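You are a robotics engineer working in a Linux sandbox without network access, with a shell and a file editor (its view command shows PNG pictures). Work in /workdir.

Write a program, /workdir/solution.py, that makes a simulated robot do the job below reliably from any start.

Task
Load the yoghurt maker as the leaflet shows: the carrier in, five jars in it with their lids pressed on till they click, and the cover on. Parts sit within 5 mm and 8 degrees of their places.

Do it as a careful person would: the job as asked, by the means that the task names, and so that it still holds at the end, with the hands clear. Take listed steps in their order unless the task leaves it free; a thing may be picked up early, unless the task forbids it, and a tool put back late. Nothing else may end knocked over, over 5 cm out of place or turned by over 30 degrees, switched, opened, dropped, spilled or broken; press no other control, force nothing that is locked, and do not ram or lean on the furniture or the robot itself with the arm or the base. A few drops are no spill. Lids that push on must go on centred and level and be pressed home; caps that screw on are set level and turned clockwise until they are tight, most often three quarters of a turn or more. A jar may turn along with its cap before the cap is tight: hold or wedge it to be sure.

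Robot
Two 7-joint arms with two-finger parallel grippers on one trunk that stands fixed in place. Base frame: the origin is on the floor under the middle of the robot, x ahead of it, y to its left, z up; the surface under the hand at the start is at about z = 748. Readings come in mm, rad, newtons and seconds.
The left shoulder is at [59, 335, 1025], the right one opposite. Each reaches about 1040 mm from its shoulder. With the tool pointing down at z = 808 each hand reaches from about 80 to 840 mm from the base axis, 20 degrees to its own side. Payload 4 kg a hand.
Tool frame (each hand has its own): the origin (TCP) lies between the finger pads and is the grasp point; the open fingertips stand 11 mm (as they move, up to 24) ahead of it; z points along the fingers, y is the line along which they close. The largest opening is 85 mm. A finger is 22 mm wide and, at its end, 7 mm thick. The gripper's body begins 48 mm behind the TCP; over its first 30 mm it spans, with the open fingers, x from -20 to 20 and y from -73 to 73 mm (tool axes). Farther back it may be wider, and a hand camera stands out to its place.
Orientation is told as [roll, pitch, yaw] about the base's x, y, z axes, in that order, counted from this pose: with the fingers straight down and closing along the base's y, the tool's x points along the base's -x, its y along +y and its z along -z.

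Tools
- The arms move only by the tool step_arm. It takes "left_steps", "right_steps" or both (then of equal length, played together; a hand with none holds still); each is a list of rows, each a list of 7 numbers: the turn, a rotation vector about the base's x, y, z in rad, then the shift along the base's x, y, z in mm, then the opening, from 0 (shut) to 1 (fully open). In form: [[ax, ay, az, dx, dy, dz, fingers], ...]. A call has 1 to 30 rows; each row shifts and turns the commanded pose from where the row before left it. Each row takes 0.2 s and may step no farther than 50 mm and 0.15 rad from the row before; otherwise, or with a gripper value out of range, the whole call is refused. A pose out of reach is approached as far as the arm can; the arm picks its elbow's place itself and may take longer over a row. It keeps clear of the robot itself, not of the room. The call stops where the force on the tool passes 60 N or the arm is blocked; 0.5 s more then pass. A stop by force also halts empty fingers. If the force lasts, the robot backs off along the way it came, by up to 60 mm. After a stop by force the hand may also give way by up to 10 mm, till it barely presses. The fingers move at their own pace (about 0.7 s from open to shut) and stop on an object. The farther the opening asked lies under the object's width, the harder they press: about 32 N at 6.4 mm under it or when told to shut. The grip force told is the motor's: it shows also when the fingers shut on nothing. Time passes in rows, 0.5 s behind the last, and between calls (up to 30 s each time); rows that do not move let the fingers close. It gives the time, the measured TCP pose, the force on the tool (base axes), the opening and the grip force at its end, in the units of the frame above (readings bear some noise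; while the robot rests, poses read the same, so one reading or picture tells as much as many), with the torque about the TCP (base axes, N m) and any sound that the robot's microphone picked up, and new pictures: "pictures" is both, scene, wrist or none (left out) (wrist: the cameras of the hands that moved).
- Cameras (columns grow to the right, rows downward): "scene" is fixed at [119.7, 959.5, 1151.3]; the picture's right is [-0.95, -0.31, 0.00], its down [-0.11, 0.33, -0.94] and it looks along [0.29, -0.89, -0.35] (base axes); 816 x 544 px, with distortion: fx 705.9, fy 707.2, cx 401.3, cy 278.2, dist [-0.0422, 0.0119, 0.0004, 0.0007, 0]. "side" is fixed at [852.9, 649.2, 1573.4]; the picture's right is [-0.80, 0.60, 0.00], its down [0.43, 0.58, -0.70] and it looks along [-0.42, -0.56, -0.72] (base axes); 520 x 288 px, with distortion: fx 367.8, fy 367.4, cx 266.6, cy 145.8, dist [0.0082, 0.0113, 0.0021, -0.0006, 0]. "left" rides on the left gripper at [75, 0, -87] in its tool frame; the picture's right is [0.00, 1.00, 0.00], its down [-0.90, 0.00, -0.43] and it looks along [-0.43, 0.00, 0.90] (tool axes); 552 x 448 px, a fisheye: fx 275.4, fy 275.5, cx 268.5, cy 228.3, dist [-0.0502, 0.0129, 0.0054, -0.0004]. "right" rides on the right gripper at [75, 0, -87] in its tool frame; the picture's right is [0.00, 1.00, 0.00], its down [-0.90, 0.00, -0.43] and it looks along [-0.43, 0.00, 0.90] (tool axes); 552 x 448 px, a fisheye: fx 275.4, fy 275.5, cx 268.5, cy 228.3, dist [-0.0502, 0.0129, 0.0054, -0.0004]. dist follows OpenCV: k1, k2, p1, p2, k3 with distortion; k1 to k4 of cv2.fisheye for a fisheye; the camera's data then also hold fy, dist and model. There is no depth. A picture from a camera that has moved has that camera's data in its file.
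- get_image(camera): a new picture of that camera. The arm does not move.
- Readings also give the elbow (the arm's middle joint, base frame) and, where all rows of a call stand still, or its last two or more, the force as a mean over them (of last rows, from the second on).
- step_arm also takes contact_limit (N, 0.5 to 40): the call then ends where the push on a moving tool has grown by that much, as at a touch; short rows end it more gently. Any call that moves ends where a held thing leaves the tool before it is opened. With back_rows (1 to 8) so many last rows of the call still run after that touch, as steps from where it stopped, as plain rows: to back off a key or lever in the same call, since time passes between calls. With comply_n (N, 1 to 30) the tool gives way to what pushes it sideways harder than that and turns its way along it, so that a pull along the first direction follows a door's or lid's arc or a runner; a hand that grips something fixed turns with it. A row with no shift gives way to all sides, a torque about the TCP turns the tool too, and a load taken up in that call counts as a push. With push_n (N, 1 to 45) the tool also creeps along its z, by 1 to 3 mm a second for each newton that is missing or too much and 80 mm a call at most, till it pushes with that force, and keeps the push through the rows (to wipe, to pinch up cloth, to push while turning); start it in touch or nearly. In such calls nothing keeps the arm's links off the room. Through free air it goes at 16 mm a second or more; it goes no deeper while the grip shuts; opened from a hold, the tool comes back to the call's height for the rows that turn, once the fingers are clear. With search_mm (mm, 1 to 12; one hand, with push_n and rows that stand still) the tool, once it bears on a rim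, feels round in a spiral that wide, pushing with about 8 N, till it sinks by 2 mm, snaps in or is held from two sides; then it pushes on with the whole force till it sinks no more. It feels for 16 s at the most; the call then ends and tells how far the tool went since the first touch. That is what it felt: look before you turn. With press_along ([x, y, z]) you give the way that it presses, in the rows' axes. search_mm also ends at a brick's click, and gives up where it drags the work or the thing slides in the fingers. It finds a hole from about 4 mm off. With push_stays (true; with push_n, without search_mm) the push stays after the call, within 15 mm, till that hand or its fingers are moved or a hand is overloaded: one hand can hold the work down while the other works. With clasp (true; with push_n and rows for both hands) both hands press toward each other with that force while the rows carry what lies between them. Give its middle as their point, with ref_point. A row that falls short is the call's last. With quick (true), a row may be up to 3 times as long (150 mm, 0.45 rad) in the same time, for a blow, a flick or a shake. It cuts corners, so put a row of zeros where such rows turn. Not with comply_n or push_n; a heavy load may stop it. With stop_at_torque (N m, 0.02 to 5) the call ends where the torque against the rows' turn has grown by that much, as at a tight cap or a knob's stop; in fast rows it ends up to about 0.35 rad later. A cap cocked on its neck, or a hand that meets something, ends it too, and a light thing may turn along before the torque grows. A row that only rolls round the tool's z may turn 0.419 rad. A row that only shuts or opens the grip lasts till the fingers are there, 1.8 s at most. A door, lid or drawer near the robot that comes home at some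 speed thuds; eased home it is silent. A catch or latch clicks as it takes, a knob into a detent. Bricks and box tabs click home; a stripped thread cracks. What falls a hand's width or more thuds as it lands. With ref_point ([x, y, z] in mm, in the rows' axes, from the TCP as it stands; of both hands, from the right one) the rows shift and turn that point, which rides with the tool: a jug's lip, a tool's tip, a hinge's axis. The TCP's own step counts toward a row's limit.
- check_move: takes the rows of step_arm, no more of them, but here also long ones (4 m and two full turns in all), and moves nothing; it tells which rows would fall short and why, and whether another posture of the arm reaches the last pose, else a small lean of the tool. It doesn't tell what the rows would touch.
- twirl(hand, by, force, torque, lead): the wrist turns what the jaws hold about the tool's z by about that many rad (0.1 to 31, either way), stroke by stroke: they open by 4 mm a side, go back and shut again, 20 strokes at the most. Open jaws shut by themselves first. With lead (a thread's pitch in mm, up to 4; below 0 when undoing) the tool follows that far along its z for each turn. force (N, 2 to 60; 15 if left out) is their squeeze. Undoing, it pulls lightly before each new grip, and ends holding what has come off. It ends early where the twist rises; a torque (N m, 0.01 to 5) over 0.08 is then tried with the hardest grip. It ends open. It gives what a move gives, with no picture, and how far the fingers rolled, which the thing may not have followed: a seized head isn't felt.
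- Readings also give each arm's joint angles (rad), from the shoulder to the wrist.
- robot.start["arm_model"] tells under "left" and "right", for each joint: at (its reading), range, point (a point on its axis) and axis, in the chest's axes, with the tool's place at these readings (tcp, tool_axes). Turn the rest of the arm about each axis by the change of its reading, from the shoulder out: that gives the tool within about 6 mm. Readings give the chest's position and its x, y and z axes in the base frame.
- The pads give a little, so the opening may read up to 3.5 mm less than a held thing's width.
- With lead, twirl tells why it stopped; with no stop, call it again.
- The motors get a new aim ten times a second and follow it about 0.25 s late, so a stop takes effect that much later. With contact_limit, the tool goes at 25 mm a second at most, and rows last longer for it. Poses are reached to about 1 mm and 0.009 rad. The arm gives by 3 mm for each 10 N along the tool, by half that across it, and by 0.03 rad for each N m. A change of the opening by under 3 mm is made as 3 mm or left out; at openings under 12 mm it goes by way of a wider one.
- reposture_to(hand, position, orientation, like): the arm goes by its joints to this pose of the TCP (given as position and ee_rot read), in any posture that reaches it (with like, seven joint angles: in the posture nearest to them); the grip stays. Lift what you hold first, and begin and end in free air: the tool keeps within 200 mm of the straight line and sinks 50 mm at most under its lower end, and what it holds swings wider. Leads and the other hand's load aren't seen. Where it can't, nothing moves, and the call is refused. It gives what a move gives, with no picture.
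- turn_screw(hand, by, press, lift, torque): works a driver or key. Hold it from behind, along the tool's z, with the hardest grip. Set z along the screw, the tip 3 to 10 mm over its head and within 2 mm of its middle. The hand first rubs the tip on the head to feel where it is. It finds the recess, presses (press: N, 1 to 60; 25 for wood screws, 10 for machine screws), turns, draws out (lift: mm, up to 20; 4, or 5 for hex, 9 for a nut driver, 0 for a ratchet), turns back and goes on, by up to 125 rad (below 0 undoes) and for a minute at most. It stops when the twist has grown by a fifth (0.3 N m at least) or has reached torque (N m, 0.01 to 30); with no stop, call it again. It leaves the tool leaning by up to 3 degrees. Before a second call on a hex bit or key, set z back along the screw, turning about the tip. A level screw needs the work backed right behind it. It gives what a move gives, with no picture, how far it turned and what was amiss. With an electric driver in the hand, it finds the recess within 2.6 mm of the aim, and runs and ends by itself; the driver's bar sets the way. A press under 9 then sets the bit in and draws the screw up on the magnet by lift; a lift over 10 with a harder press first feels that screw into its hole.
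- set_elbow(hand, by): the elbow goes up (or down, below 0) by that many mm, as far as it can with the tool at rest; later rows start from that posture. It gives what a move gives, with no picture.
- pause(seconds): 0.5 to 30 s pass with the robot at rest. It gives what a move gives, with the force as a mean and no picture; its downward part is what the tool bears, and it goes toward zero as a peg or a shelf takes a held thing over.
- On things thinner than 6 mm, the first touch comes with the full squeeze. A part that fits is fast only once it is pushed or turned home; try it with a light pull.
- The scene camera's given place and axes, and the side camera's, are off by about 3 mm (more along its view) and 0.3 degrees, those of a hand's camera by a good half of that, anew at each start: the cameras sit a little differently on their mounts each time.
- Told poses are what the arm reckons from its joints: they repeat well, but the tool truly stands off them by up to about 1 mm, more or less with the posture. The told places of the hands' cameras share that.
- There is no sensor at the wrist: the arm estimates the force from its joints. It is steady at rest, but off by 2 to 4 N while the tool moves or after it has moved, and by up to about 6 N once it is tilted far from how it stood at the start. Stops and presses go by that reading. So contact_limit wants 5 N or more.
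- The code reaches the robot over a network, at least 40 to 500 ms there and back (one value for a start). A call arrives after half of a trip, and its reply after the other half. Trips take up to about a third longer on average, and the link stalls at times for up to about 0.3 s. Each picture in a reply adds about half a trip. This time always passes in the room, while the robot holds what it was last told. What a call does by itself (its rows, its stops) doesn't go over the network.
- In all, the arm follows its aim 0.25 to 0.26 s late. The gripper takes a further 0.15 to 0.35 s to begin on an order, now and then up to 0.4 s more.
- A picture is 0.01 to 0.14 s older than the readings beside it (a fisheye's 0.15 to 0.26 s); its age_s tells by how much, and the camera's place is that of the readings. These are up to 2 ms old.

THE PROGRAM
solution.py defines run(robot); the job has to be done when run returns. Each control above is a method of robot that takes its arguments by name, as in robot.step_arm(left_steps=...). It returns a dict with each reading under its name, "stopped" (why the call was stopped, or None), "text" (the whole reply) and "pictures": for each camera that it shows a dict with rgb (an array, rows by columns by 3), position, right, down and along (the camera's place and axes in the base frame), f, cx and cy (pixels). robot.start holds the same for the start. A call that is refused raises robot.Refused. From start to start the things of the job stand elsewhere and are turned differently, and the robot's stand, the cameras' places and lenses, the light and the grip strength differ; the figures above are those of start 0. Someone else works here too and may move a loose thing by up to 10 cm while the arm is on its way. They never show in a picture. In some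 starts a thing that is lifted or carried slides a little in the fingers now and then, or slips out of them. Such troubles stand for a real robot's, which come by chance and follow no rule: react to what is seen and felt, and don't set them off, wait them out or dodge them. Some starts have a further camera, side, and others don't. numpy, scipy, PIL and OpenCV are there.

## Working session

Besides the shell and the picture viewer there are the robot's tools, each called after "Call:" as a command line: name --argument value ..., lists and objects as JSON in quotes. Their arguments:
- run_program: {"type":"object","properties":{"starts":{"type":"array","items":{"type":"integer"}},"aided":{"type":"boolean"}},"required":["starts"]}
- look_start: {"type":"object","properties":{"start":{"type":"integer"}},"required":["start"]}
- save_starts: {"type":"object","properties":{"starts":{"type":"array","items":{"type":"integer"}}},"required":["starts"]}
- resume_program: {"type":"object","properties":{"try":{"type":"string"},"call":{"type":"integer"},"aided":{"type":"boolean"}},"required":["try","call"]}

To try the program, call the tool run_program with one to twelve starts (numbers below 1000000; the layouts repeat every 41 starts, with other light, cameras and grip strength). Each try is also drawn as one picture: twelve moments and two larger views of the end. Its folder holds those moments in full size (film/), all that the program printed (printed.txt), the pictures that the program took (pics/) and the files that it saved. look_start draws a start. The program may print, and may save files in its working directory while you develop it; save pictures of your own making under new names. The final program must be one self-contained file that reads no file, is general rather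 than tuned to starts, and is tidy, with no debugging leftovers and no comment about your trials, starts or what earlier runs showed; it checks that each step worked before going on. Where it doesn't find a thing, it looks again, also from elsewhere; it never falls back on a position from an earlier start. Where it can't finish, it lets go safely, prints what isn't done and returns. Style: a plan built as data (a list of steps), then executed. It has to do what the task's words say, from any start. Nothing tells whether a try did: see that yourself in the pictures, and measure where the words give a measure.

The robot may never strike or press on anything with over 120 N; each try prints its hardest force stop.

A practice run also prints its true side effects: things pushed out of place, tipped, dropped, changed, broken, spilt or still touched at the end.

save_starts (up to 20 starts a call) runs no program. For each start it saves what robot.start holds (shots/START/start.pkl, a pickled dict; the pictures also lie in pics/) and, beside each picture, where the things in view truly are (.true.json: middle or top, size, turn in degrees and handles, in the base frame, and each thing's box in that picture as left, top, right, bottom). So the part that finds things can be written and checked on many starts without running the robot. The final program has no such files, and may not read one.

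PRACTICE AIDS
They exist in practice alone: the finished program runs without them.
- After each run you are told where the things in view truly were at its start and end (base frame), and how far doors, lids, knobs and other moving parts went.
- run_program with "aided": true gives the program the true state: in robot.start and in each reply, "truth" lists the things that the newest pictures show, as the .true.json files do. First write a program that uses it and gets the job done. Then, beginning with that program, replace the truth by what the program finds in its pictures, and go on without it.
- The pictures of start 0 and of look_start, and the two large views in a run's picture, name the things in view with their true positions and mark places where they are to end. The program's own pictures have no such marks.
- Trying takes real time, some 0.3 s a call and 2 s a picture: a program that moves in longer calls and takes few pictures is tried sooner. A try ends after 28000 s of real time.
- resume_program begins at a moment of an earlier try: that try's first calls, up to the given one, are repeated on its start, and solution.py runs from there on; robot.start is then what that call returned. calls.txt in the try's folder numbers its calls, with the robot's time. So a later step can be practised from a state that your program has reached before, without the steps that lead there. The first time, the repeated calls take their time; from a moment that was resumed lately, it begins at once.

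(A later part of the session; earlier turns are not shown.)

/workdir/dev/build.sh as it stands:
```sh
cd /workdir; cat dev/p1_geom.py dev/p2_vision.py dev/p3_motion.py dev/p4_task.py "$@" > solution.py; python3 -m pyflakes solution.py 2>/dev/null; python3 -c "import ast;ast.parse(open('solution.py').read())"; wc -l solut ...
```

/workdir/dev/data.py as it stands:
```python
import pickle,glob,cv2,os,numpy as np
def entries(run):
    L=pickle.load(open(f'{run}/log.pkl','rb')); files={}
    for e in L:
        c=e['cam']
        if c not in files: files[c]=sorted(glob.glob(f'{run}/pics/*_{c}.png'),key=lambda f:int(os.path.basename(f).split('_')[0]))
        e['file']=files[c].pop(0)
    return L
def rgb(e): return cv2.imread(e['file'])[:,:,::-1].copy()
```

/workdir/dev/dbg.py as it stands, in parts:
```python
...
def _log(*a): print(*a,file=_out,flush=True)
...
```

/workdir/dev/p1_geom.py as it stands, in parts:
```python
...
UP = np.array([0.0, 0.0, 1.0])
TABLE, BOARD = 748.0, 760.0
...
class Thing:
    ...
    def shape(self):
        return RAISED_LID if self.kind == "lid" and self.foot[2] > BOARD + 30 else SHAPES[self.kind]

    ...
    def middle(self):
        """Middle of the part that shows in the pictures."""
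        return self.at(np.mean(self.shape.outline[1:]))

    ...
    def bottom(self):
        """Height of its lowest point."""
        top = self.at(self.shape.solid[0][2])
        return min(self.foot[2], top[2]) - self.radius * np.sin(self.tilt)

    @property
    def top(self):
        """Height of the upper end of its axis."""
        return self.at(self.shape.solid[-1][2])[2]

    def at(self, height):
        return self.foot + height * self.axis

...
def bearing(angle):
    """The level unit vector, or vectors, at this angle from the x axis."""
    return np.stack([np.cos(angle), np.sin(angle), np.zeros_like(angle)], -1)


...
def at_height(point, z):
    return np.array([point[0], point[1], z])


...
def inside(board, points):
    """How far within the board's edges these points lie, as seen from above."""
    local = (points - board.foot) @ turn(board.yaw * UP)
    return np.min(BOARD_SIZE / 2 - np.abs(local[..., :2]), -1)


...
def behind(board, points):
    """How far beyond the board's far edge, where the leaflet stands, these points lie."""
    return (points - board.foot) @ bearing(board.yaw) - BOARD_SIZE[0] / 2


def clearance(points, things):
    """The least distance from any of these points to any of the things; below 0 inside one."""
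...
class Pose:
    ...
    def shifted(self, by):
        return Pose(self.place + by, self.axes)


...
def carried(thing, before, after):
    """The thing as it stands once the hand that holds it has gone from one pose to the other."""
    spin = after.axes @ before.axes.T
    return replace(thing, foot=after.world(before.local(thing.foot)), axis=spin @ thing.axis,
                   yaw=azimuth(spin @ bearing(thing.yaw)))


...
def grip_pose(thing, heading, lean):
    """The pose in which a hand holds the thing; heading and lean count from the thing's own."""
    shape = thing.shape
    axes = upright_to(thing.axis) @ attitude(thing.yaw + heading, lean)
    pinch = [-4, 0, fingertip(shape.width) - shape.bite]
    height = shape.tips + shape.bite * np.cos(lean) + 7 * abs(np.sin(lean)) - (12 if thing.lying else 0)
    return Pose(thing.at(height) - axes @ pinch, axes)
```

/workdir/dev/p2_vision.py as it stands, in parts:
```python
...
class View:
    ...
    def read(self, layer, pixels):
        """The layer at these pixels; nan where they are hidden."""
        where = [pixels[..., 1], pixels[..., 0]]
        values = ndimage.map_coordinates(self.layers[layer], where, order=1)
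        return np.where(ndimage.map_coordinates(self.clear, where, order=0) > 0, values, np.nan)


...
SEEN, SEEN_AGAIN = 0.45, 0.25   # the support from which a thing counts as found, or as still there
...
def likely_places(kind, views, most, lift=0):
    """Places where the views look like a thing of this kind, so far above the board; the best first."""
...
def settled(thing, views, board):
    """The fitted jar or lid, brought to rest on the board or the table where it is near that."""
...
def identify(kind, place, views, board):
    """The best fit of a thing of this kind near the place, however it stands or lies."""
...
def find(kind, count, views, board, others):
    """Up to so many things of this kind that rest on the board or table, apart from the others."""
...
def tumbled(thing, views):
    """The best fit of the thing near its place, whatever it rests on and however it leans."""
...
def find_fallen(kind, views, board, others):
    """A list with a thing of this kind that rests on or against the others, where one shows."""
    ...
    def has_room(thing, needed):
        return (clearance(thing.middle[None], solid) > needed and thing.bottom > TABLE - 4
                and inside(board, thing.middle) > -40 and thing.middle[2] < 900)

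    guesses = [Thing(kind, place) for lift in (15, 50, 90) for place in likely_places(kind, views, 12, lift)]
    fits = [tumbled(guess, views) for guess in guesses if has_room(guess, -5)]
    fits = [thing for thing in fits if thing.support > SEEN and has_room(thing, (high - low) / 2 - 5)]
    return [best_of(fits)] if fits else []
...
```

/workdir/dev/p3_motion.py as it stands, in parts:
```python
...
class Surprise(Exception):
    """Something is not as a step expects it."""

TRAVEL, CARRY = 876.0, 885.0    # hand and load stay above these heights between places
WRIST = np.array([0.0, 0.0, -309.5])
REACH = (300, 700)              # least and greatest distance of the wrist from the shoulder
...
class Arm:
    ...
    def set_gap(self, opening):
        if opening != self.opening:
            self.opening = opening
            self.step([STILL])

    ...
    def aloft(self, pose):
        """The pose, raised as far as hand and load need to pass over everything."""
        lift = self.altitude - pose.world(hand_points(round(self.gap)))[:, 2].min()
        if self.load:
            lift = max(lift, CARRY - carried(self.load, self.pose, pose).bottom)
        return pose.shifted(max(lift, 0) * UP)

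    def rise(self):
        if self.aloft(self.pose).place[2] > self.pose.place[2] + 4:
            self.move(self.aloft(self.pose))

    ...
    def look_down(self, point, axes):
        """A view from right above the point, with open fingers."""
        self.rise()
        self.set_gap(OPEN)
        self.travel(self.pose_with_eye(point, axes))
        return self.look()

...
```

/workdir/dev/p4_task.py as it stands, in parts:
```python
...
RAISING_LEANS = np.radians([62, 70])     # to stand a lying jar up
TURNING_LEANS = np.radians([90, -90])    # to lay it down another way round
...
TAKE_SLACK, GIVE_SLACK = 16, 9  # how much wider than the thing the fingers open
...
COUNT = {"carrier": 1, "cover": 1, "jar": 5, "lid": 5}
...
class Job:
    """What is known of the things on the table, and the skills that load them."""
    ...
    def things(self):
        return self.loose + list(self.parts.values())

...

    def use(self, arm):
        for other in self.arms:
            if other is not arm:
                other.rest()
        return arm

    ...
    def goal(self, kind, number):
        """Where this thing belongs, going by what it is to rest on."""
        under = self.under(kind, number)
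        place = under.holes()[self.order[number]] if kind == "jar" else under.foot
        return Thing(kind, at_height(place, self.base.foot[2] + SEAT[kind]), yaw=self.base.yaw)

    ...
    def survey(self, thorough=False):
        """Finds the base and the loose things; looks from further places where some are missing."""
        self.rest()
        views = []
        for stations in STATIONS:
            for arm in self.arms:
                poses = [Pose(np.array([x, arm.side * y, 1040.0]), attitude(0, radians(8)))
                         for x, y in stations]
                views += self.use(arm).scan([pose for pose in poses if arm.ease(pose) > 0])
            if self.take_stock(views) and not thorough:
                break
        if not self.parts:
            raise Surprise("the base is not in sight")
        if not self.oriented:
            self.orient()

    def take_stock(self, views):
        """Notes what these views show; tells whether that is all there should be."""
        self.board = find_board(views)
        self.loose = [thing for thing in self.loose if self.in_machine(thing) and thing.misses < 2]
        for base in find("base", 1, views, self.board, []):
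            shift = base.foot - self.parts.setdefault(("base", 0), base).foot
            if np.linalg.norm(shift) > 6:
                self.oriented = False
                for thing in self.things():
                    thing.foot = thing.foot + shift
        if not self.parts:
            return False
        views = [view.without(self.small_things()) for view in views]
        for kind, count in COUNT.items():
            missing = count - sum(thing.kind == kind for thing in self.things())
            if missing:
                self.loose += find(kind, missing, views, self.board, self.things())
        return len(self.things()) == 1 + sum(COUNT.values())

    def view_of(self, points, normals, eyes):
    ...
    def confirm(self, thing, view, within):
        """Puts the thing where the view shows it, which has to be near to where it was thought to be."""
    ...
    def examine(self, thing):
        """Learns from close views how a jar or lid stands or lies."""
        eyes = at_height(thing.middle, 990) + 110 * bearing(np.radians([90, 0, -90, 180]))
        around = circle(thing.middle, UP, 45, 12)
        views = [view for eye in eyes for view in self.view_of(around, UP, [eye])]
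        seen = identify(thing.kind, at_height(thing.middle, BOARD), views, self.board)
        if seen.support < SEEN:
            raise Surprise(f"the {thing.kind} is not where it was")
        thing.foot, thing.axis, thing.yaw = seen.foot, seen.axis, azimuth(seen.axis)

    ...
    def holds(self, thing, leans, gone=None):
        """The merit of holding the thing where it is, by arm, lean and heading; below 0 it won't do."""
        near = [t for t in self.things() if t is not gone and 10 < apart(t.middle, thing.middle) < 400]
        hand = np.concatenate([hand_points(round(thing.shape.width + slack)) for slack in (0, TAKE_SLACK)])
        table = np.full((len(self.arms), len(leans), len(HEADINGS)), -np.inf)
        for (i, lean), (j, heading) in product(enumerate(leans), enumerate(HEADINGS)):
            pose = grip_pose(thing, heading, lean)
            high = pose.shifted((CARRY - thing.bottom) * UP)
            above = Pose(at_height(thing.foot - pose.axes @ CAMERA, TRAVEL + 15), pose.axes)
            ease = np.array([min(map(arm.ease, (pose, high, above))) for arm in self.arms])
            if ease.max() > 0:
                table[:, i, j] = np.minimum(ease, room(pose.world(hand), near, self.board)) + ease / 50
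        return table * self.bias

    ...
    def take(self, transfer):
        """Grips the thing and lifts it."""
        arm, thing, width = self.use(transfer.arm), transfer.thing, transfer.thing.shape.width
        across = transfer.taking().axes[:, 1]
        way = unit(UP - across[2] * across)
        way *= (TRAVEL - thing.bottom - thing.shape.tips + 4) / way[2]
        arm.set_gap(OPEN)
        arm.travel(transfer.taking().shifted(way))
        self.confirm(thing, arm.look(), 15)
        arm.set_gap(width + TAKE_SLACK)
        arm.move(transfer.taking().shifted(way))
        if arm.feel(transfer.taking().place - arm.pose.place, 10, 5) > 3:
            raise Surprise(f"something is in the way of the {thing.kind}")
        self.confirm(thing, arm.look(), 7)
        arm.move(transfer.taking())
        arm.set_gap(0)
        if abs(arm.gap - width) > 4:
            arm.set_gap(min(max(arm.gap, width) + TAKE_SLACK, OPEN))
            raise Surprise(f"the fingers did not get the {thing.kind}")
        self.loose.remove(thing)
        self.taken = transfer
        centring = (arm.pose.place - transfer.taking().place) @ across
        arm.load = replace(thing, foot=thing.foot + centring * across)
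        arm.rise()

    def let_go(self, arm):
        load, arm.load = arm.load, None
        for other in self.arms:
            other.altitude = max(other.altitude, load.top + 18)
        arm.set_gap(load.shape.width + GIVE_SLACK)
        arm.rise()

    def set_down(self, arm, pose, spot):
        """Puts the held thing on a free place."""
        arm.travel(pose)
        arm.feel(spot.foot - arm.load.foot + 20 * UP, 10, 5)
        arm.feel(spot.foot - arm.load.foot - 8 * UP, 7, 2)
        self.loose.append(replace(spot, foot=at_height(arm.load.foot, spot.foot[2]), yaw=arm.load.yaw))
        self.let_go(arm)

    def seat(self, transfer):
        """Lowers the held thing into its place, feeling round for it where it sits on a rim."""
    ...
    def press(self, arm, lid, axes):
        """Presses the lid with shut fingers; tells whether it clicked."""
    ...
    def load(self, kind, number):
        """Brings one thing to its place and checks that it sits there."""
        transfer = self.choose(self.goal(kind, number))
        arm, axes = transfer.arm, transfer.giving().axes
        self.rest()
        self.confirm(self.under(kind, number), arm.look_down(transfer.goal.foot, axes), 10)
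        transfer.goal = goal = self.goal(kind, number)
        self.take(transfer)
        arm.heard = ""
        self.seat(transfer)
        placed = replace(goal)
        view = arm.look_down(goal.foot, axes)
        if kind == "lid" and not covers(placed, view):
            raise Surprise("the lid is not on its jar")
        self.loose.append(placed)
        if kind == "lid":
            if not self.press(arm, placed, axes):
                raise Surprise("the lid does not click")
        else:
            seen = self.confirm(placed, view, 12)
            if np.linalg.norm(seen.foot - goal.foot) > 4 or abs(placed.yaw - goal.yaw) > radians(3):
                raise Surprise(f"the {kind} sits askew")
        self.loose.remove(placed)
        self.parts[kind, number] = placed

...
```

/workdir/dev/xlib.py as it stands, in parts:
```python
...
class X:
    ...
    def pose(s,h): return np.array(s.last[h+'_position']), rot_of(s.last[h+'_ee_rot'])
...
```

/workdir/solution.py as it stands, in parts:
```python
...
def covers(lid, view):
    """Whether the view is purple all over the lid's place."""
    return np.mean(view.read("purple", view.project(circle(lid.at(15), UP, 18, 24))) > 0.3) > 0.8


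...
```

```bash
cd /workdir && cat dev/dbg.py dev/inject.py dev/sum.py dev/t20.py dev/show.py; ls runs | tail -30; diff dev/bak1/p2_vision.py dev/p2_vision.py | head -80
```

```text
# ---- development wrapper ----
import pickle, sys, time, traceback
_H=dict(base=58,carrier=50,jar=68,lid=15,cover=81)
_out=open('dev.txt','w')
def _log(*a): print(*a,file=_out,flush=True)
def _f(v,n=1): return '['+' '.join(f'{x:.{n}f}' for x in np.ravel(v))+']'
class _Rec:
    def __init__(s,r):
        s._r=r; s.start=r.start; s.Refused=r.Refused; s.log=[]; s.n=0; s.truth=[]; s.job=None
        s.state={k:v for k,v in r.start.items() if k not in('pictures','truth','arm_model','text')}; s._pics(r.start)
    def _pics(s,r):
        for c,p in (r.get('pictures') or {}).items():
            s.truth=r.get('truth') or []
            arm=[a for a in s.job.arms if a.hand==c] if s.job else []
            stack=[f.name for f in traceback.extract_stack() if not f.name.startswith('_')][-6:]
            s.log.append(dict(cam=c,pic={k:v for k,v in p.items() if k!='rgb'},state=dict(s.state),truth=s.truth,note='/'.join(stack),call=s.n,
                mount=arm[0].mount if arm else None, load=dict(vars(arm[0].load)) if arm and arm[0].load else None,
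                things=[dict(vars(t)) for t in s.job.things()] if s.job else []))
    def __getattr__(s,name):
        f=getattr(s._r,name)
        def _call(*a,**k):
            r=f(*a,**k); s.n+=1
            if 'left_position' in r:
                s.state={k:v for k,v in r.items() if k not in('pictures','truth','text')}
                h='left' if 'left_steps' in k or k.get('hand')=='left' else 'right'
                o={a:b for a,b in k.items() if a in('contact_limit','push_n','search_mm')}
                st=(r['stopped'] or '').replace('the force on the tool changed by as much as was asked','CONTACT').split('; the commanded')[0]
                _log(f"    #{s.n} t{r['clock']:.0f} {name[:4]} {h[0]} n{len(k.get(h+'_steps',[]))} {o or ''} {_f(r[h+'_position'])} F{_f(r[h+'_ft_force'],0)} gap {r[h+'_finger_gap']} q{_f(r[h+'_joint angles'])} {st} {r.get('heard','')}")
            s._pics(r); return r
        return _call
def _err(t,truth):
    c=t.at(_H[t.kind]/2); T=[x for x in truth if x['name'].endswith(t.kind)]
    if not T: return 'no truth'
    x=min(T,key=lambda x:np.linalg.norm(c-x['centre']))
    s=f"err {_f(c-x['centre'])} tilt {np.degrees(t.tilt):.0f}/{x['tilt']}"
    if t.kind=='carrier': s+=f" yaw {np.degrees(wrap(t.yaw-radians(x['yaw']-90),HOLE_PITCH)):.1f}"
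    if t.kind=='base': s+=f" yaw {np.degrees(wrap(t.yaw-radians(x['yaw']-90))):.1f}"
    return s
_run=run
def run(robot):
    R=_Rec(robot)
    def hook(cls,name,pre=None,post=None):
        f=getattr(cls,name)
        def _g(*a,**k):
            if pre: pre(*a)
            try: r=f(*a,**k)
            except Surprise as e:
                _log(f'  !! {name}: {e}'); raise
            if post: post(r,*a)
            return r
        setattr(cls,name,_g); return _g
    hook(Job,'__init__',post=lambda r,j,*a:setattr(R,'job',j))
    def stock(r,j,*a):
        T=[t for e in R.log[-18:] for t in e['truth']]
        for t in j.things(): _log(f'  stock {t.kind} {_f(t.foot,0)} s{t.support:.2f}',_err(t,T))
    hook(Job,'take_stock',post=stock)
    hook(Job,'take',pre=lambda j,t:_log(f' take {t.thing.kind} {t.arm.hand} lean {np.degrees(t.lean):.0f} take {np.degrees(wrap(t.take+t.thing.yaw)):.0f} give {np.degrees(wrap(t.give+t.goal.yaw)):.0f} merit {t.merit:.1f} from {_f(t.thing.foot,0)} to {_f(t.goal.foot,0)}'))
    hook(Job,'examine',post=lambda r,j,t:_log('  examined',t.kind,_f(t.axis,2),_err(t,R.truth)))
    hook(Job,'orient',post=lambda r,j:_log('  label',_err(j.base,[t for e in R.log[-3:] for t in e['truth']])))
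    hook(Arm,'slide',post=lambda r,a:_log(f'  slide {r:.1f}'))
    hook(Job,'let_go',pre=lambda j,a:_log('  let go at',_f(a.load.foot)))
    for n in('seat','press','set_down','free_hands','load','recover'): hook(Job,n,pre=lambda *a,n=n:_log(' '+n))
    g=globals(); f0=g['fit']
    def _fit(thing,views,*a,**k):
        r=f0(thing,views,*a,**k); who=sys._getframe(1).f_code.co_name
        if who in vars(Job) or who in vars(Arm): _log(f"  fit {who}<{sys._getframe(2).f_code.co_name} {thing.kind} pic{len(R.log)-1} s{r.support:.2f} moved {_f(r.foot-thing.foot)}",_err(r,R.truth))
        return r
    g['fit']=_fit
    def looked(v,arm):
        if arm.load: _log(f'  inhand pic{len(R.log)-1} {arm.load.kind}',_err(arm.load,R.truth))
    hook(Arm,'look',post=looked); hook(Arm,'move'); hook(Arm,'note')
    for i,(name,action,args) in enumerate(PLAN):
        def _act(j,*a,name=name,action=action):
            _log('STEP',name,f'#{R.n}'); action(j,*a)
        PLAN[i]=(name,_act,args)
    try: _run(R)
    finally: pickle.dump(R.log,open('log.pkl','wb'))


# ---- fault injection: lets go of things while they are carried ----
_rng=np.random.default_rng()
_state=dict(armed=False,done=set(),kinds=KINDS_,p=P_)
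_seat=Job.seat
def _seat2(j,t):
    key=(t.goal.kind,len(j.parts))
    if key not in _state['done'] and t.goal.kind in _state['kinds'] and _rng.random()<_state['p']:
        _state['done'].add(key); arm=t.arm
        rows=rows_between(arm.pose,arm.aloft(t.giving()),30); share=_rng.uniform(*SHARE_); r=int(share*len(rows))
        R=[[*map(float,m),0.0 if i<r-1 else 1.0] for i,m in enumerate(rows[:r+3])][-30:]
        if len(rows[:r+3])>30: arm.step(rows[:r+3][:-30])
        arm.robot.step_arm(**{arm.hand+'_steps':R})
        rep=arm.robot.step_arm(**{arm.hand+'_steps':[[0,0,0,0,0,10,1.0]]*3+[[0,0,0,0,0,0,0.0]]})
        im=arm.robot.get_image(camera='scene')
        c=min([x for x in im['truth'] if x['name'].endswith(t.goal.kind) and all(apart(x['centre'],o.middle)>6 or abs(x['centre'][2]-o.at(_H[o.kind]/2)[2])>6 for o in j.things() if o.kind==t.goal.kind)],key=lambda x:apart(x['centre'],arm.pose.place),default=None) if im.get('truth') else None
        _log(f"  DROP {t.goal.kind} share {share:.2f}",c and (c['centre'],c['tilt'],'from base',round(apart(c['centre'],j.base.foot))))
        arm.note(rep)
    return _seat(j,t)
Job.seat=_seat2
import sys,re,glob
for f in sorted(glob.glob(f'/workdir/runs/{sys.argv[1]}_*/dev.txt')):
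    L=open(f).read().split('\n'); t=[re.search(r' t(\d+) ',l)[1] for l in L if l.startswith('    #')]
    step='';out=[];last=''
    for l in L:
        if l.startswith('STEP'): step=l[5:].split(' #')[0].replace(' pressed on','').replace(' in','')
        if '!!' in l:
            m=l.split(': ',1)[1]
            if m!=last and not('slipped' in m and out and 'DROP' in out[-1]) and (not out or out[-1]!=f'{step}: {m}'): out.append(f'{step}: {m}')
            last=m
        elif l.startswith('    #'): last=''
        if l.startswith('  slide'): out.append(f'{step}:{l.strip()}')
        if l.startswith('  label'): out.append('label '+l.split()[-1])
        if l.startswith(' set_down'): out.append('sd')
        if l.startswith('  DROP'): out.append('\n   '+l.strip().replace('.0,',',').replace('.0]',']').replace("'from base', ",'r'))
    print(f.split('/')[-2][4:],'t',t[-1],'|',' | '.join(out))
from t19 import *
def one(run):
  V,known,strays=cases(run); out=[]; b=find_board(V)
  for k in COUNT:
    mine=[t for t in strays if kind_of(t)==k]
    if k in('carrier','cover') and not mine: continue
    t0=time.time(); F=find_fallen(k,V,b,known)
    d=min([np.linalg.norm(centre(F[0])-t['centre']) for t in mine],default=999) if F else None
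    if F or mine: out.append(f"{run[5:]} {k} t{time.time()-t0:.0f} truth {[(t['centre'],t['tilt']) for t in mine]} "+(f"d {d:.1f} s {F[0].support:.2f} {centre(F[0]).round()} tilt {np.degrees(F[0].tilt):.0f}" if F else 'NONE'))
  return out
if __name__=='__main__':
  for r in Pool(2).map(one,sum([sorted(glob.glob(a)) for a in sys.argv[1:]],[])):
    for l in r: print(l.replace('.0,',',').replace('.0]',']'))
from ev import *
def view_of(e): return mkview(e,e['mount'] if e['mount'] is not None else CAMERA)
def things_of(e): return [Thing(**d) for d in e['things']]+([Thing(**e['load'])] if e['load'] else [])
if __name__=='__main__':
    run=sys.argv[1]; E=entries(run if '/' in run else 'runs/'+run); ims=[]; names=[]
    for i in map(int,sys.argv[2:]):
        e=E[i]; v=view_of(e); z=2 if len(sys.argv)<7 else 1
        im=draw(v,[t for t in things_of(e) if apart(t.middle,v.eye)<200] if not os.environ.get('PLAIN') else [],z=z)
        if not os.environ.get('PLAIN'):
            c,_=cv2.findContours(cv2.resize(v.clear,None,fx=z,fy=z),cv2.RETR_LIST,cv2.CHAIN_APPROX_NONE); cv2.drawContours(im,c,-1,(255,0,0),1)
        ims.append(im); names.append(f"{i} {e['note'][-40:]}")
    mont(ims,names,2 if len(ims)<5 else 3,'v/s.png',0.75 if z==2 and len(ims)>1 else 1)
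011_start0
011_start1
011_start10
011_start11
011_start2
011_start4
011_start5
011_start6
011_start7
011_start8
012_start12
012_start13
012_start14
012_start15
012_start16
012_start17
012_start18
012_start19
012_start20
012_start21
012_start3
012_start40
013_start22
013_start23
013_start24
013_start25
013_start27
013_start28
013_start29
013_start30
15,16c15,17
<         purple = (red + blue - 2 * green) / (red + green + blue + 25)
<         self.layers = {"purple": np.clip(purple / 0.33, -0.1, 1.2),
---
>         purple = red + blue - 2 * green
>         self.layers = {"purple": np.clip(3 * purple / (red + green + blue + 25), -0.1, 1.2),
>                        "vivid": np.clip(purple / 100, 0, None),
47a49,51
>     def shows(self, points):
>         return np.isfinite(self.read("pale", self.project(points)))
> 
107,108c111
<     radius = thing.shape.outline[0]
<     outline = silhouette(thing, *thing.shape.outline, eye, 120 if radius > 50 else 64)
---
>     outline = silhouette(thing, *thing.shape.outline, eye, 120 if thing.wide else 64)
157c160,162
< LEVEL = (30, 30, 30, 0, 0, 0.3)
---
> LEVEL = (30, 30, 5, 0, 0, 0.3)
> ROLLING = (30, 30, 1, 0, 0, 0.5)
> SINKING = (1, 1, 5, 0, 0, 0)
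192,195c197,207
< def facing(thing, views, limit=radians(52)):
<     """The views that look down on the thing steeply enough and have its middle clear."""
<     return [v for v in views if unit(v.eye - thing.middle)[2] > np.cos(limit)
<             and np.isfinite(v.read("pale", v.project(thing.middle[None])))[0]]
---
> def best_of(things):
>     return max(things, key=lambda thing: thing.support)
> 
> 
> def facing(thing, views):
>     """The views that look down on the thing and have its middle clear, the steepest first."""
>     def steepness(view):
>         return unit(view.eye - thing.middle)[2]
> 
>     clear = [view for view in views if view.shows(thing.middle[None])[0] and steepness(view) > 0.61]
>     return sorted(clear, key=steepness, reverse=True)
200d211
< EDGE_ZONE = (-42, 8)    # how far inside the board a thing may be that its edge props up
243,244c254,255
<     fits = [fit(Thing("board", middle, yaw=yaw), views, (10, 10, 0, 0, 0, 0.05)) for yaw in (-0.03, 0.03)]
<     return max(fits, key=lambda t: t.support)
---
>     guesses = [Thing("board", middle, yaw=yaw) for yaw in (-0.03, 0.03)]
>     return best_of(fit(guess, views, (10, 10, 0, 0, 0, 0.05)) for guess in guesses)
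247,251c258,263
< def likely_places(kind, views, most):
<     """Places where a map of the views looks like a thing of this kind, the likeliest first."""
<     radius, low, high = SHAPES[kind].outline
<     level = BOARD + {"base": 54, "jar": 22, "lid": 5}.get(kind, (low + high) / 2)
<     image = plan_view(views, SHAPES[kind].colour, level)
---
> def likely_places(kind, views, most, lift=0):
>     """Places where the views look like a thing of this kind, so far above the board; the best first."""
>     shape = Thing(kind, (BOARD + lift) * UP).shape
>     radius, low, high = shape.outline
>     level = BOARD + lift + {"base": 54, "jar": 22}.get(kind, (low + high) / 2)
>     image = plan_view(views, shape.colour, level)
254c266
<     if kind == "cover":
---
>     if kind == "cover" and not lift:
259c271
<     return [at_height(p, BOARD) for p in AREA[peaks][np.argsort(-score[peaks])[:most]]]
---
>     return [at_height(p, BOARD + lift) for p in AREA[peaks][np.argsort(-score[peaks])[:most]]]
265c277
<     ring = carrier.at(2) + HOLE_RING * bearing(angles)
---
>     ring = circle(carrier.at(2), carrier.axis, HOLE_RING, len(angles))
307,315c319,327
<     on_edge = EDGE_ZONE[0] < margin < EDGE_ZONE[1]
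<     level = BOARD if margin > 0 and not (on_edge and thing.tilt > radians(8)) else TABLE
<     if abs(thing.bottom - level) > 12:
<         return thing
<     if thing.tilt < radians(8 if on_edge else 20):
<         stood = replace(thing, foot=at_height(thing.middle, level), axis=UP.copy())
<     else:
```

```bash
cd /workdir && grep -n "def covers" -A14 solution.py; cat dev/t19.py; cat dev/t21.py; cat dev/ev.py | head -60
```

```text
544:def covers(lid, view):
545-    """Whether the view is purple all over the lid's place."""
546-    return np.mean(view.read("purple", view.project(circle(lid.at(15), UP, 18, 24))) > 0.3) > 0.8
547-
548-
549-def mouth_first(jar, views):
550-    """The lying jar, with its axis toward the end at which the glass neck pales the wood."""
551-    across = unit(np.cross(UP, jar.axis))
552-
553-    def paleness(toward):
554-        spots = np.array([jar.middle + a * toward + b * across
555-                          for a in (30, 33, 36) for b in (-12, -6, 0, 6, 12)])
556-        pale = [v.read("pale", v.project(spots)) for v in views if (v.eye - spots[0]) @ toward > -40]
557-        pale = np.ravel(pale)[np.isfinite(np.ravel(pale))]
558-        return np.median(pale) if len(pale) else np.nan
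# strays in the last survey of injection runs
from show import *
import glob
from multiprocessing import Pool
def cases(run):
  E=entries(run); sc=[i for i,e in enumerate(E) if 'scan' in e['note']]
  S=[E[sc[-1]]]; i=sc[-1]-1
  while 'scan' in E[i]['note'] and len(S)<18 and not (len(S)>8 and abs(S[-1]['state']['left_position'][0]-380)<5 and abs(S[-1]['state']['left_position'][1]-450)<5): S.append(E[i]); i-=1
  V=[view_of(e) for e in S]; known=things_of(S[0]); T=[t for t in truths(S) if kind_of(t)!='board' and t['centre'][2]>700]
  strays=[t for t in T if min([np.linalg.norm(centre(k)-t['centre']) for k in known if k.kind==kind_of(t)],default=99)>15]
  return V,known,strays
def one(run):
  V,known,strays=cases(run); out=[]
  for t in strays:
    k=kind_of(t); t0=time.time(); out.append(f"{run[5:]} {k} {t['centre']} tilt {t['tilt']} views {len(V)}")
    W=[v.without([x for x in known if not x.wide]) for v in V] if k!='lid' else V
    for lift in (15,45,75,100):
      for p in likely_places(k,W,12,lift):
        g=Thing(k,p)
        if any(apart(g.middle,o.middle)<20 for o in known if o.kind==k): continue
        d=np.linalg.norm(centre(g)-t['centre'])
        if d<50:
          f=tumbled(g,W); out.append(f"   lift {lift} d {d:.0f} -> err {(centre(f)-t['centre']).round(1)} tilt {np.degrees(f.tilt):.0f} s {f.support:.2f}")
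    out.append(f'   t {time.time()-t0:.0f}')
  return out
if __name__=='__main__':
  for r in Pool(2).map(one,sorted(glob.glob(sys.argv[1]))): print(*r,sep='\n')
from t9 import *
import t19
C=[(run,i,view_of(e),T) for run,i,e,t,T in cases('runs/01[12]_*',('lid',),lambda n:'look_down' in n) if T.foot[2]>830]
H=[]
for run in sorted(glob.glob('runs/01[01]_*')):
    for e in entries(run):
        if e['load'] and e['load']['kind']=='lid' and 'seat' in e['note']:
            L=Thing(**e['load']); t=min([t for t in e['truth'] if kind_of(t)=='lid'],key=lambda t:np.linalg.norm(centre(L)-t['centre'])); H.append((view_of(e),L,t['centre'][2]-centre(L)[2]))
for o in ((27.6,8,15),(27.6,2,15),(27.7,4,14.5)):
    M.RAISED_LID=replace(M.RAISED_LID,outline=o); R=[]
    for run,i,v,T in C:
        r=fit(replace(T,foot=T.foot+[*rng.normal(0,1.5,2),0]),[v],SHIFTING); z=fit(r,[v],LEVEL); R.append([r.support,apart(r.foot,T.foot),z.foot[2]-T.foot[2]])
    R=np.array(R); S=np.array([(lambda b:[b.support,b.foot[2]-L.foot[2]-dz])(best_of(fit(replace(L,foot=L.foot-d*UP),[v],SINKING,(4,3,2)) for d in (0,7,14))) for v,L,dz in H])
    print(o,len(R),'support',np.percentile(R[:,0],[0,10,50]).round(2),'xy',np.percentile(R[:,1],[50,100]).round(1),'z',np.percentile(R[:,2],[0,50,100]).round(1),'| hand',np.percentile(S[:,0],[0,50]).round(2),np.percentile(S[:,1],[0,10,50,90,100]).round(1))
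import sys,pickle,numpy as np,cv2,os,time,warnings; sys.path.insert(0,'/workdir/dev'); os.chdir('/workdir')
import types
M=types.ModuleType('sol'); sys.modules['sol']=M
src=''.join(open(f'dev/{p}').read() for p in ('p1_geom.py','p2_vision.py','p3_motion.py','p4_task.py') if os.path.exists(f'dev/{p}'))
exec(compile(src,'sol','exec'),M.__dict__)
globals().update({k:v for k,v in M.__dict__.items() if not k.startswith('__')})
from mont import mont
from data import entries,rgb
def toolof(st,h): return Pose(np.array(st[h+'_position']),Rotation.from_euler('xyz',st[h+'_ee_rot']).as_matrix()@np.diag([-1.,1,-1]))
def mkview(e,mount=CAMERA):
    im=rgb(e); v=View(dict(e['pic'],rgb=im),toolof(e['state'],e['cam']),e['state'][e['cam']+'_finger_gap'],mount); v.im=im; v.e=e; return v
def kind_of(t):
    for k in SHAPES:
        if t['name'].endswith(k): return k
def truths(E):
    T={}
    for e in E:
        for t in e['truth'] or []:
            if kind_of(t): T[(t['name'],tuple(np.round(np.array(t['centre'])/20)))]=t
    return list(T.values())
HEIGHT=dict(base=58,carrier=50,jar=68,lid=15,cover=81)
def centre(t): return t.at(HEIGHT[t.kind]/2)
def draw(v,things,z=3,box=None,shows=None):
    im=cv2.resize(v.im,None,fx=z,fy=z,interpolation=cv2.INTER_CUBIC)
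    for t in things:
        for P,_,s in (shows or contours)(t,v.eye):
            for p in (v.project(P)+.5)*z-.5: cv2.circle(im,tuple(int(round(x)) for x in p),1,(0,255,0),-1)
    if box is not None:
        u,w=((v.project(box[0])+.5)*z).astype(int); b=box[1]*z
        im=np.pad(im,((b,b),(b,b),(0,0)))[max(w,0):max(w,0)+2*b,max(u,0):max(u,0)+2*b]
        im=np.pad(im,((0,2*b-im.shape[0]),(0,2*b-im.shape[1]),(0,0)))
    return im
def mounts(E):
    out={}
    for h in HANDS:
        e=[e for e in E if e['cam']==h and e['note']=='survey'][:4]
        out[h]=camera_mount([dict(x['pic'],rgb=rgb(x)) for x in e],toolof(e[-1]['state'],h))
    return out
```

```bash
cd /workdir && mkdir -p dev/bak2 && cp dev/p[1-4]*.py dev/bak2/ && python3 - <<'EOF'
import re
def sub(path, pairs):
    s=open(path).read()
    for a,b in pairs:
        assert s.count(a)==1,(path,a,s.count(a))
        s=s.replace(a,b)
    open(path,'w').write(s)
sub('dev/p1_geom.py',[
('''        """Height of its lowest point."""
        top = self.at(self.shape.solid[0][2])
        return min(self.foot[2], top[2]) - self.radius * np.sin(self.tilt)
''','''        """Height of its lowest point."""
        return min(self.foot[2], self.at(self.shape.solid[0][2])[2]) - self.radius * np.sin(self.tilt)
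'''),
('''        """Height of the upper end of its axis."""
        return self.at(self.shape.solid[-1][2])[2]
''','''        """Height of its highest point."""
        return max(self.at(top)[2] + radius * np.sin(self.tilt) for radius, _, top in self.shape.solid)
'''),
('''    height = shape.tips + shape.bite * np.cos(lean) + 7 * abs(np.sin(lean)) - (12 if thing.lying else 0)
    return Pose(thing.at(height) - axes @ pinch, axes)''',
'''    height = shape.tips + shape.bite * np.cos(lean) + 7 * abs(np.sin(lean))
    return Pose(thing.at(height - 12 * (abs(lean) > radians(55))) - axes @ pinch, axes)'''),
])
sub('dev/p2_vision.py',[
('''        return (clearance(thing.middle[None], solid) > needed and thing.bottom > TABLE - 4
                and inside(board, thing.middle) > -40 and thing.middle[2] < 900)

    guesses = [Thing(kind, place) for lift in (15, 50, 90) for place in likely_places(kind, views, 12, lift)]
''','''        return (clearance(thing.middle[None], solid) > needed and thing.bottom > TABLE - 4
                and inside(board, thing.middle) > -40 and behind(board, thing.middle) < -20)

    most = 12 if kind in ("jar", "lid") else 2
    guesses = [Thing(kind, place) for lift in (15, 50, 90) for place in likely_places(kind, views, most, lift)]
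'''),
])
sub('dev/p3_motion.py',[
('TRAVEL, CARRY = 876.0, 885.0    # hand and load stay above these heights between places\n',
 'TRAVEL = 876.0                  # between places a hand stays above this height at least\nSAG = 9.0                       # and its load this much higher, as it may slide down\n'),
('lift = max(lift, CARRY - carried(self.load, self.pose, pose).bottom)','lift = max(lift, self.altitude + SAG - carried(self.load, self.pose, pose).bottom)'),
])
sub('dev/p4_task.py',[
('''    def use(self, arm):
''','''    def missing(self, kind):
        return COUNT[kind] - sum(thing.kind == kind for thing in self.things())

    def keep_above(self):
        """Has the hands travel high enough for the things as they now stand."""
        for arm in self.arms:
            arm.altitude = max(TRAVEL, *(thing.top + 18 for thing in self.things()))

    def use(self, arm):
'''),
('''            raise Surprise("the base is not in sight")
        if not self.oriented:
''','''            raise Surprise("the base is not in sight")
        for kind in filter(self.missing, COUNT):
            self.loose += find_fallen(kind, views, self.board, self.things())
        self.keep_above()
        if not self.oriented:
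'''),
('''        for kind, count in COUNT.items():
            missing = count - sum(thing.kind == kind for thing in self.things())
            if missing:
                self.loose += find(kind, missing, views, self.board, self.things())
        return len(self.things()) == 1 + sum(COUNT.values())
''','''        for kind in filter(self.missing, COUNT):
            self.loose += find(kind, self.missing(kind), views, self.board, self.things())
        return not any(map(self.missing, COUNT))
'''),
('''        """Learns from close views how a jar or lid stands or lies."""
        eyes = at_height(thing.middle, 990) + 110 * bearing(np.radians([90, 0, -90, 180]))
''','''        """Learns from close views how a jar or lid stands, leans or lies."""
        eyes = at_height(thing.middle, 990) + 110 * bearing(np.radians([90, 0, -90, 180]))
'''),
('''        seen = identify(thing.kind, at_height(thing.middle, BOARD), views, self.board)
        if seen.support < SEEN:
            raise''','''        seen = settled(tumbled(thing, views), views, self.board)
        if seen.support < SEEN:
            thing.misses += 1
            raise'''),
('high = pose.shifted((CARRY - thing.bottom) * UP)','high = pose.shifted((TRAVEL + SAG - thing.bottom) * UP)'),
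('way *= (TRAVEL - thing.bottom - thing.shape.tips + 4) / way[2]','way *= (arm.altitude - thing.bottom - thing.shape.tips + 4) / way[2]'),
('''        load, arm.load = arm.load, None
        for other in self.arms:
            other.altitude = max(other.altitude, load.top + 18)
        arm.set_gap(load.shape.width + GIVE_SLACK)
        arm.rise()
''','''        """Opens the fingers and leaves the held thing, which is now as given."""
        arm.load = None
        self.loose.append(thing)
        self.keep_above()
        arm.set_gap(thing.shape.width + GIVE_SLACK)
        arm.rise()
'''),
('def let_go(self, arm):','def let_go(self, arm, thing):'),
('''        self.loose.append(replace(spot, foot=at_height(arm.load.foot, spot.foot[2]), yaw=arm.load.yaw))
        self.let_go(arm)
''','''        self.let_go(arm, replace(spot, foot=at_height(arm.load.foot, spot.foot[2]), yaw=arm.load.yaw))
'''),
('''                self.let_go(arm)
                return
''','''                return
'''),
('''        placed = replace(goal)
        view = arm.look_down(goal.foot, axes)
        if kind == "lid" and not covers(placed, view):
            raise Surprise("the lid is not on its jar")
        self.loose.append(placed)
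        if kind == "lid":
            if not self.press(arm, placed, axes):
                raise Surprise("the lid does not click")
        else:
            seen = self.confirm(placed, view, 12)
            if np.linalg.norm(seen.foot - goal.foot) > 4 or abs(placed.yaw - goal.yaw) > radians(3):
                raise Surprise(f"the {kind} sits askew")
''','''        placed = replace(goal)
        self.let_go(arm, placed)
        seen = self.confirm(placed, arm.look_down(goal.foot, axes), 12)
        if np.linalg.norm(seen.foot - goal.foot) > 4 or abs(placed.yaw - goal.yaw) > radians(3):
            raise Surprise(f"the {kind} sits askew")
        if kind == "lid" and not self.press(arm, placed, axes):
            raise Surprise("the lid does not click")
'''),
])
sub('dev/dbg.py',[("pre=lambda j,a:_log('  let go at'","pre=lambda j,a,t:_log('  let go at'")])
EOF
cat dev/t22.py; cat dev/t18.py; (time python3 dev/t20.py 'runs/013_*') 2>&1 | cut -c1-200
```

```text
from show import *
import glob
from multiprocessing import Pool
def one(run):
  E=entries(run); out=[]
  idx=[i for i,e in enumerate(E) if 'examine' in e['note']]
  groups=[]
  for i in idx:
    if groups and groups[-1][-1]==i-1 and len(groups[-1])<4: groups[-1].append(i)
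    else: groups.append([i])
  for g in groups:
    S=[e for e in E[:g[0]] if 'scan' in e['note']][-8:]
    b=find_board([view_of(e) for e in S])
    V=[view_of(E[i]) for i in g]; mid=np.mean([v.eye for v in V],0)
    th=min([t for t in things_of(E[g[0]]) if not t.wide],key=lambda t:apart(t.middle,mid))
    r=tumbled(th,V)
    T=[t for i in g for t in E[i]['truth'] if kind_of(t)==th.kind]
    t=min(T,key=lambda t:apart(t['centre'],r.middle))
    out.append((run[5:],g[0],th.kind,round(inside(b,r.middle)),round(np.degrees(r.tilt)),t['tilt'],round(r.support,2),*(centre(r)-t['centre']).round(1)))
  return out
if __name__=='__main__':
  R=sum(Pool(2).map(one,sorted(glob.glob(sys.argv[1]))),[])
  print(len(R),'support pct',np.percentile([r[6] for r in R],[0,10,50]))
  for r in R:
    if r[6]<.55 or abs(r[4]-r[5])>3 or max(map(abs,r[7:]))>2.2: print(*r)
from ev import *
class R: start=pickle.load(open('shots/0/start.pkl','rb'))
j=Job(R); j.board=Thing('board',np.array([590,40,760.])); j.parts['base',0]=Thing('base',np.array([640,40,760.]))
print('mouth az:',*range(0,360,30))
for p in ((450,130),(450,300),(470,440),(600,560),(620,300),(380,300),(700,480),(450,-200)):
    row=[]
    for az in range(0,360,30):
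        ax=bearing(radians(az)); lvl=760 if inside(j.board,np.array([*p,0.]))>0 else 748
        t=Thing('jar',np.array([*p,lvl+27.])-30*ax,ax,radians(az))
        h=j.holds(t,LYING_LEANS); row.append(h.max())
    print(p,np.round(row).clip(-9).astype(int))
013_start22 jar t4 truth [([584, 114, 827], 47)] d 2.2 s 0.65 [583. 115. 825.] tilt 45
013_start23 lid t4 truth [([556, 58, 863], 0)] d 1.7 s 0.56 [556.  59. 862.] tilt 2
013_start24 carrier t10 truth [([714, -32, 816], 20)] d 1.7 s 0.81 [713. -33. 817.] tilt 20
013_start25 jar t3 truth [([623, 195, 827], 51)] d 0.8 s 0.65 [623. 196. 827.] tilt 50
013_start27 carrier t13 truth [([589, -130, 793], 5)] d 1.2 s 0.71 [ 589. -129.  794.] tilt 6
013_start28 jar t5 truth [([696, 13, 833], 92)] d 2.1 s 0.51 [696.  11. 834.] tilt 100
013_start29 cover t4 truth [([747, 153, 847], 29)] d 0.7 s 0.70 [746. 153. 847.] tilt 29

real	0m58.718s
user	1m48.359s
sys	0m2.920s
```

```bash
cd /workdir && cat > dev/t18.py <<'EOF'
from ev import *
class R: start=pickle.load(open('shots/0/start.pkl','rb'))
j=Job(R); j.board=Thing('board',np.array([590,40,760.])); j.parts['base',0]=Thing('base',np.array([640,40,760.]))
print('mouth az:',*range(0,360,30))
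for p in ((450,130),(450,300),(470,440),(600,560),(620,300),(380,300),(700,480),(450,-200)):
    row=[]
    for az in range(0,360,30):
        ax=bearing(radians(az)); lvl=760 if inside(j.board,np.array([*p,0.]))>0 else 748
        t=Thing('jar',np.array([*p,lvl+27.])-30*ax,ax,radians(az))
        h=j.holds(t,RAISING_LEANS); row.append(h.max())
    s=Thing('jar',np.array([*p,lvl*1.]))
    print(p,np.round(row).clip(-9).astype(int),'stand',j.holds(s,RAISING_LEANS).max((0,2)).round(), 'turn',j.holds(t,TURNING_LEANS).max((0,2)).round())
EOF
python3 dev/t18.py; sed -i 's/r=tumbled(th,V)/r=settled(tumbled(th,V),V,b)/' dev/t22.py; time python3 dev/t22.py 'runs/0[01][0-9]_*' | cut -c1-150
```

```text
mouth az: 0 30 60 90 120 150 180 210 240 270 300 330
(450, 130) [15 14 12 12 14  8  0  3 10 14 15 15] stand [14. 14.] turn [15.  6.]
(450, 300) [15 15 14 10  2  5  0  0  5 13 14 15] stand [9. 9.] turn [14.  9.]
(470, 440) [15 15 15 14  7  0  0  0  0  7 14 15] stand [10.  9.] turn [14. -0.]
(600, 560) [ 4 -9 14 14  9  1  0  0  0  5 14 14] stand [14. 14.] turn [14. -0.]
(620, 300) [-9 14 14 10  2  0  0  0  4 12 14 14] stand [15. 15.] turn [15. -0.]
(380, 300) [10 14 14  9  3  0  0  0  6 13 14 14] stand [3. 2.] turn [ 9. -0.]
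(700, 480) [-9 -9  4 14  6  0 -1 -1  0  7 -1 -1] stand [15. 14.] turn [14. -0.]
(450, -200) [15 15 15 14  8  1  0  9 14  6 14 14] stand [15. 15.] turn [14.  0.]multiprocessing.pool.RemoteTraceback: 
"""
Traceback (most recent call last):
  File "/workdir/dev/t22.py", line 5, in one
    E=entries(run); out=[]
  File "/workdir/dev/data.py", line 3, in entries
    L=pickle.load(open(f'{run}/log.pkl','rb')); files={}
                  ~~~~^^^^^^^^^^^^^^^^^^^^^^^
FileNotFoundError: [Errno 2] No such file or directory: 'runs/004_start9/log.pkl'
"""

The above exception was the direct cause of the following exception:

Traceback (most recent call last):
  File "/workdir/dev/t22.py", line 22, in <module>
    R=sum(Pool(2).map(one,sorted(glob.glob(sys.argv[1]))),[])
          ~~~~~~~~~~~^^^^^^^^^^^^^^^^^^^^^^^^^^^^^^^^^^^^
FileNotFoundError: [Errno 2] No such file or directory: 'runs/004_start9/log.pkl'

real	0m28.918s
user	0m52.166s
sys	0m2.210s
```

```bash
cd /workdir && sed -i "s|sorted(glob.glob(sys.argv\[1\]))|[r for r in sorted(glob.glob(sys.argv[1])) if os.path.exists(r+'/log.pkl')]|" dev/t22.py; time python3 dev/t22.py 'runs/0[01][0-9]_*' 2>&1 | tail -20 | cut -c1-150
```

```text
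  File "/workdir/dev/t22.py", line 5, in one
    E=entries(run); out=[]
  File "/workdir/dev/data.py", line 5, in entries
    c=e['cam']
      ~^^^^^^^
TypeError: tuple indices must be integers or slices, not str
"""

The above exception was the direct cause of the following exception:

Traceback (most recent call last):
  File "/workdir/dev/t22.py", line 22, in <module>
    R=sum(Pool(2).map(one,[r for r in sorted(glob.glob(sys.argv[1])) if os.path.exists(r+'/log.pkl')]),[])
          ~~~~~~~~~~~^^^^^^^^^^^^^^^^^^^^^^^^^^^^^^^^^^^^^^^^^^^^^^^^^^^^^^^^^^^^^^^^^^^^^^^^^^^^^^^^^
TypeError: tuple indices must be integers or slices, not str
real	0m27.531s
user	0m47.742s
sys	0m1.866s
```

```bash
cd /workdir && ls runs | cut -c1-3 | uniq -c | tr '\n' ' '; for g in 'runs/009_*' 'runs/01[0-3]_*'; do python3 dev/t22.py "$g" 2>&1 | tail -8 | cut -c1-150; done
```

```text
      1 004       1 005       1 006       1 007      12 008       1 009       4 010      10 011      12 012       8 013                        quantiles=q,
    ...<2 lines>...
                       out=out,
                       weights=wgt)
    slices_having_nans = np.isnan(arr[-1, ...])
                                  ~~~^^^^^^^^^
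IndexError: index -1 is out of bounds for axis 0 with size 0
84 support pct [0.5  0.59 0.68]
011_start7 49 jar 4 0 0 0.54 -1.1 0.1 0.0
012_start19 39 jar -56 86 90 0.53 1.3 -1.4 3.5
012_start3 44 jar 8 0 0 0.5 -0.5 0.1 0.0
013_start30 73 jar 37 95 90 0.61 2.2 0.4 2.6
```

```bash
cd /workdir && sed -i 's/abs(lean) > radians(55)/abs(lean) > radians(40)/' dev/p1_geom.py && cat > dev/t18.py <<'EOF'
from ev import *
class R: start=pickle.load(open('shots/0/start.pkl','rb'))
j=Job(R); j.board=Thing('board',np.array([590,40,760.])); j.parts['base',0]=Thing('base',np.array([640,40,760.]))
print('mouth az:',*range(0,360,30))
for L in ([-42],[-48],[50],[62,70,-42,-48]):
 L=np.radians(L); print(np.degrees(L))
 for p in ((450,130),(450,300),(470,440),(600,560),(620,300),(380,300),(700,480),(450,-200)):
    row=[]
    for az in range(0,360,30):
        ax=bearing(radians(az)); lvl=760 if inside(j.board,np.array([*p,0.]))>0 else 748
        t=Thing('jar',np.array([*p,lvl+27.])-30*ax,ax,radians(az))
        h=j.holds(t,L); row.append(h.max())
    s=Thing('jar',np.array([*p,lvl*1.]))
    print(p,np.round(row).clip(-9).astype(int),'stand',j.holds(s,L).max((0,2)).round())
EOF
python3 dev/t18.py
```

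```text
mouth az: 0 30 60 90 120 150 180 210 240 270 300 330
[-42.]
(450, 130) [-1  0  3  9 12  7 14 15 15 14 10  1] stand [14.]
(450, 300) [-9  0  0  4 10 -1  8  9 11 11  0 -1] stand [15.]
(470, 440) [-9 -9  0  0  6 14 -1 -1 13  6  0  0] stand [15.]
(600, 560) [-9 -9 -9 -1  6 14 14 15 14 10  2 -9] stand [14.]
(620, 300) [-9 -9 -1  5 14 14 14 14 13  3 -1 -9] stand [14.]
(380, 300) [-1  0  0  1  1 -1 -9 -1  6 -1  0  0] stand [15.]
(700, 480) [-9 -9 -9  0  9 14 15 15 14  8 -1 -9] stand [8.]
(450, -200) [-1  2 12 14 15 15 14  6 13  7  1  0] stand [15.]
[-48.]
(450, 130) [-1  0  4 10 14  8 14 15 15 14 10  2] stand [14.]
(450, 300) [-1  0  0  5 11 -1  7  9 10 12  1 -1] stand [15.]
(470, 440) [-1 -1  0  1  7 14 -1 -1 14  7  1  0] stand [14.]
(600, 560) [-9 -9 -9 -1  7 14 15 15 14 11  3 -1] stand [13.]
(620, 300) [-9 -9 -1  6 14 14 14 14 12  4 -1 -9] stand [14.]
(380, 300) [-1  0  0  3  6 -1 -9 -1  7  1  0  0] stand [15.]
(700, 480) [-9 -9 -9  1 10 14 15 15 14  9 -1 -9] stand [9.]
(450, -200) [-1  3 12 14 15 15 14  7 14  8  2  0] stand [14.]
[50.]
(450, 130) [ 0 14 14  5  6  9  0  4 12 14  1 -1] stand [15.]
(450, 300) [15 15 14 12  3  0  0 -1  6 14 14 15] stand [10.]
(470, 440) [14 14 15 14  8  1  0  0  0  9 14 15] stand [10.]
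(600, 560) [-9 -9 -9 10 10  2  0  0  0  6 14 -1] stand [14.]
(620, 300) [-9 -9 13 11  3  0  0  0  5 -1  5 -9] stand [14.]
(380, 300) [ 6 13 14 12  4 -1  0 -1  7 14 14 13] stand [4.]
(700, 480) [-9 -9 -9 -1  7  0  0  0 -1  8 -1 -9] stand [15.]
(450, -200) [14 14 15 14 10  1  2 10 -1  8 14 15] stand [15.]
[ 62.  70. -42. -48.]
(450, 130) [15 14 12 12 14  8 14 15 15 14 15 15] stand [14. 14. 14. 14.]
(450, 300) [15 15 14 10 11  5  8  9 11 13 14 15] stand [ 9.  9. 15. 15.]
(470, 440) [15 15 15 14  7 14  0  0 14  7 14 15] stand [10.  9. 15. 14.]
(600, 560) [ 4 -9 14 14  9 14 15 15 14 11 14 14] stand [14. 14. 14. 13.]
(620, 300) [-9 14 14 10 14 14 14 14 13 12 14 14] stand [15. 15. 14. 14.]
(380, 300) [10 14 14  9  6  0  0  0  7 13 14 14] stand [ 3.  2. 15. 15.]
(700, 480) [-9 -9  4 14 10 14 15 15 14  9 -1 -1] stand [15. 14.  8.  9.]
(450, -200) [15 15 15 14 15 15 14  9 14  8 14 14] stand [15. 15. 15. 14.]
```

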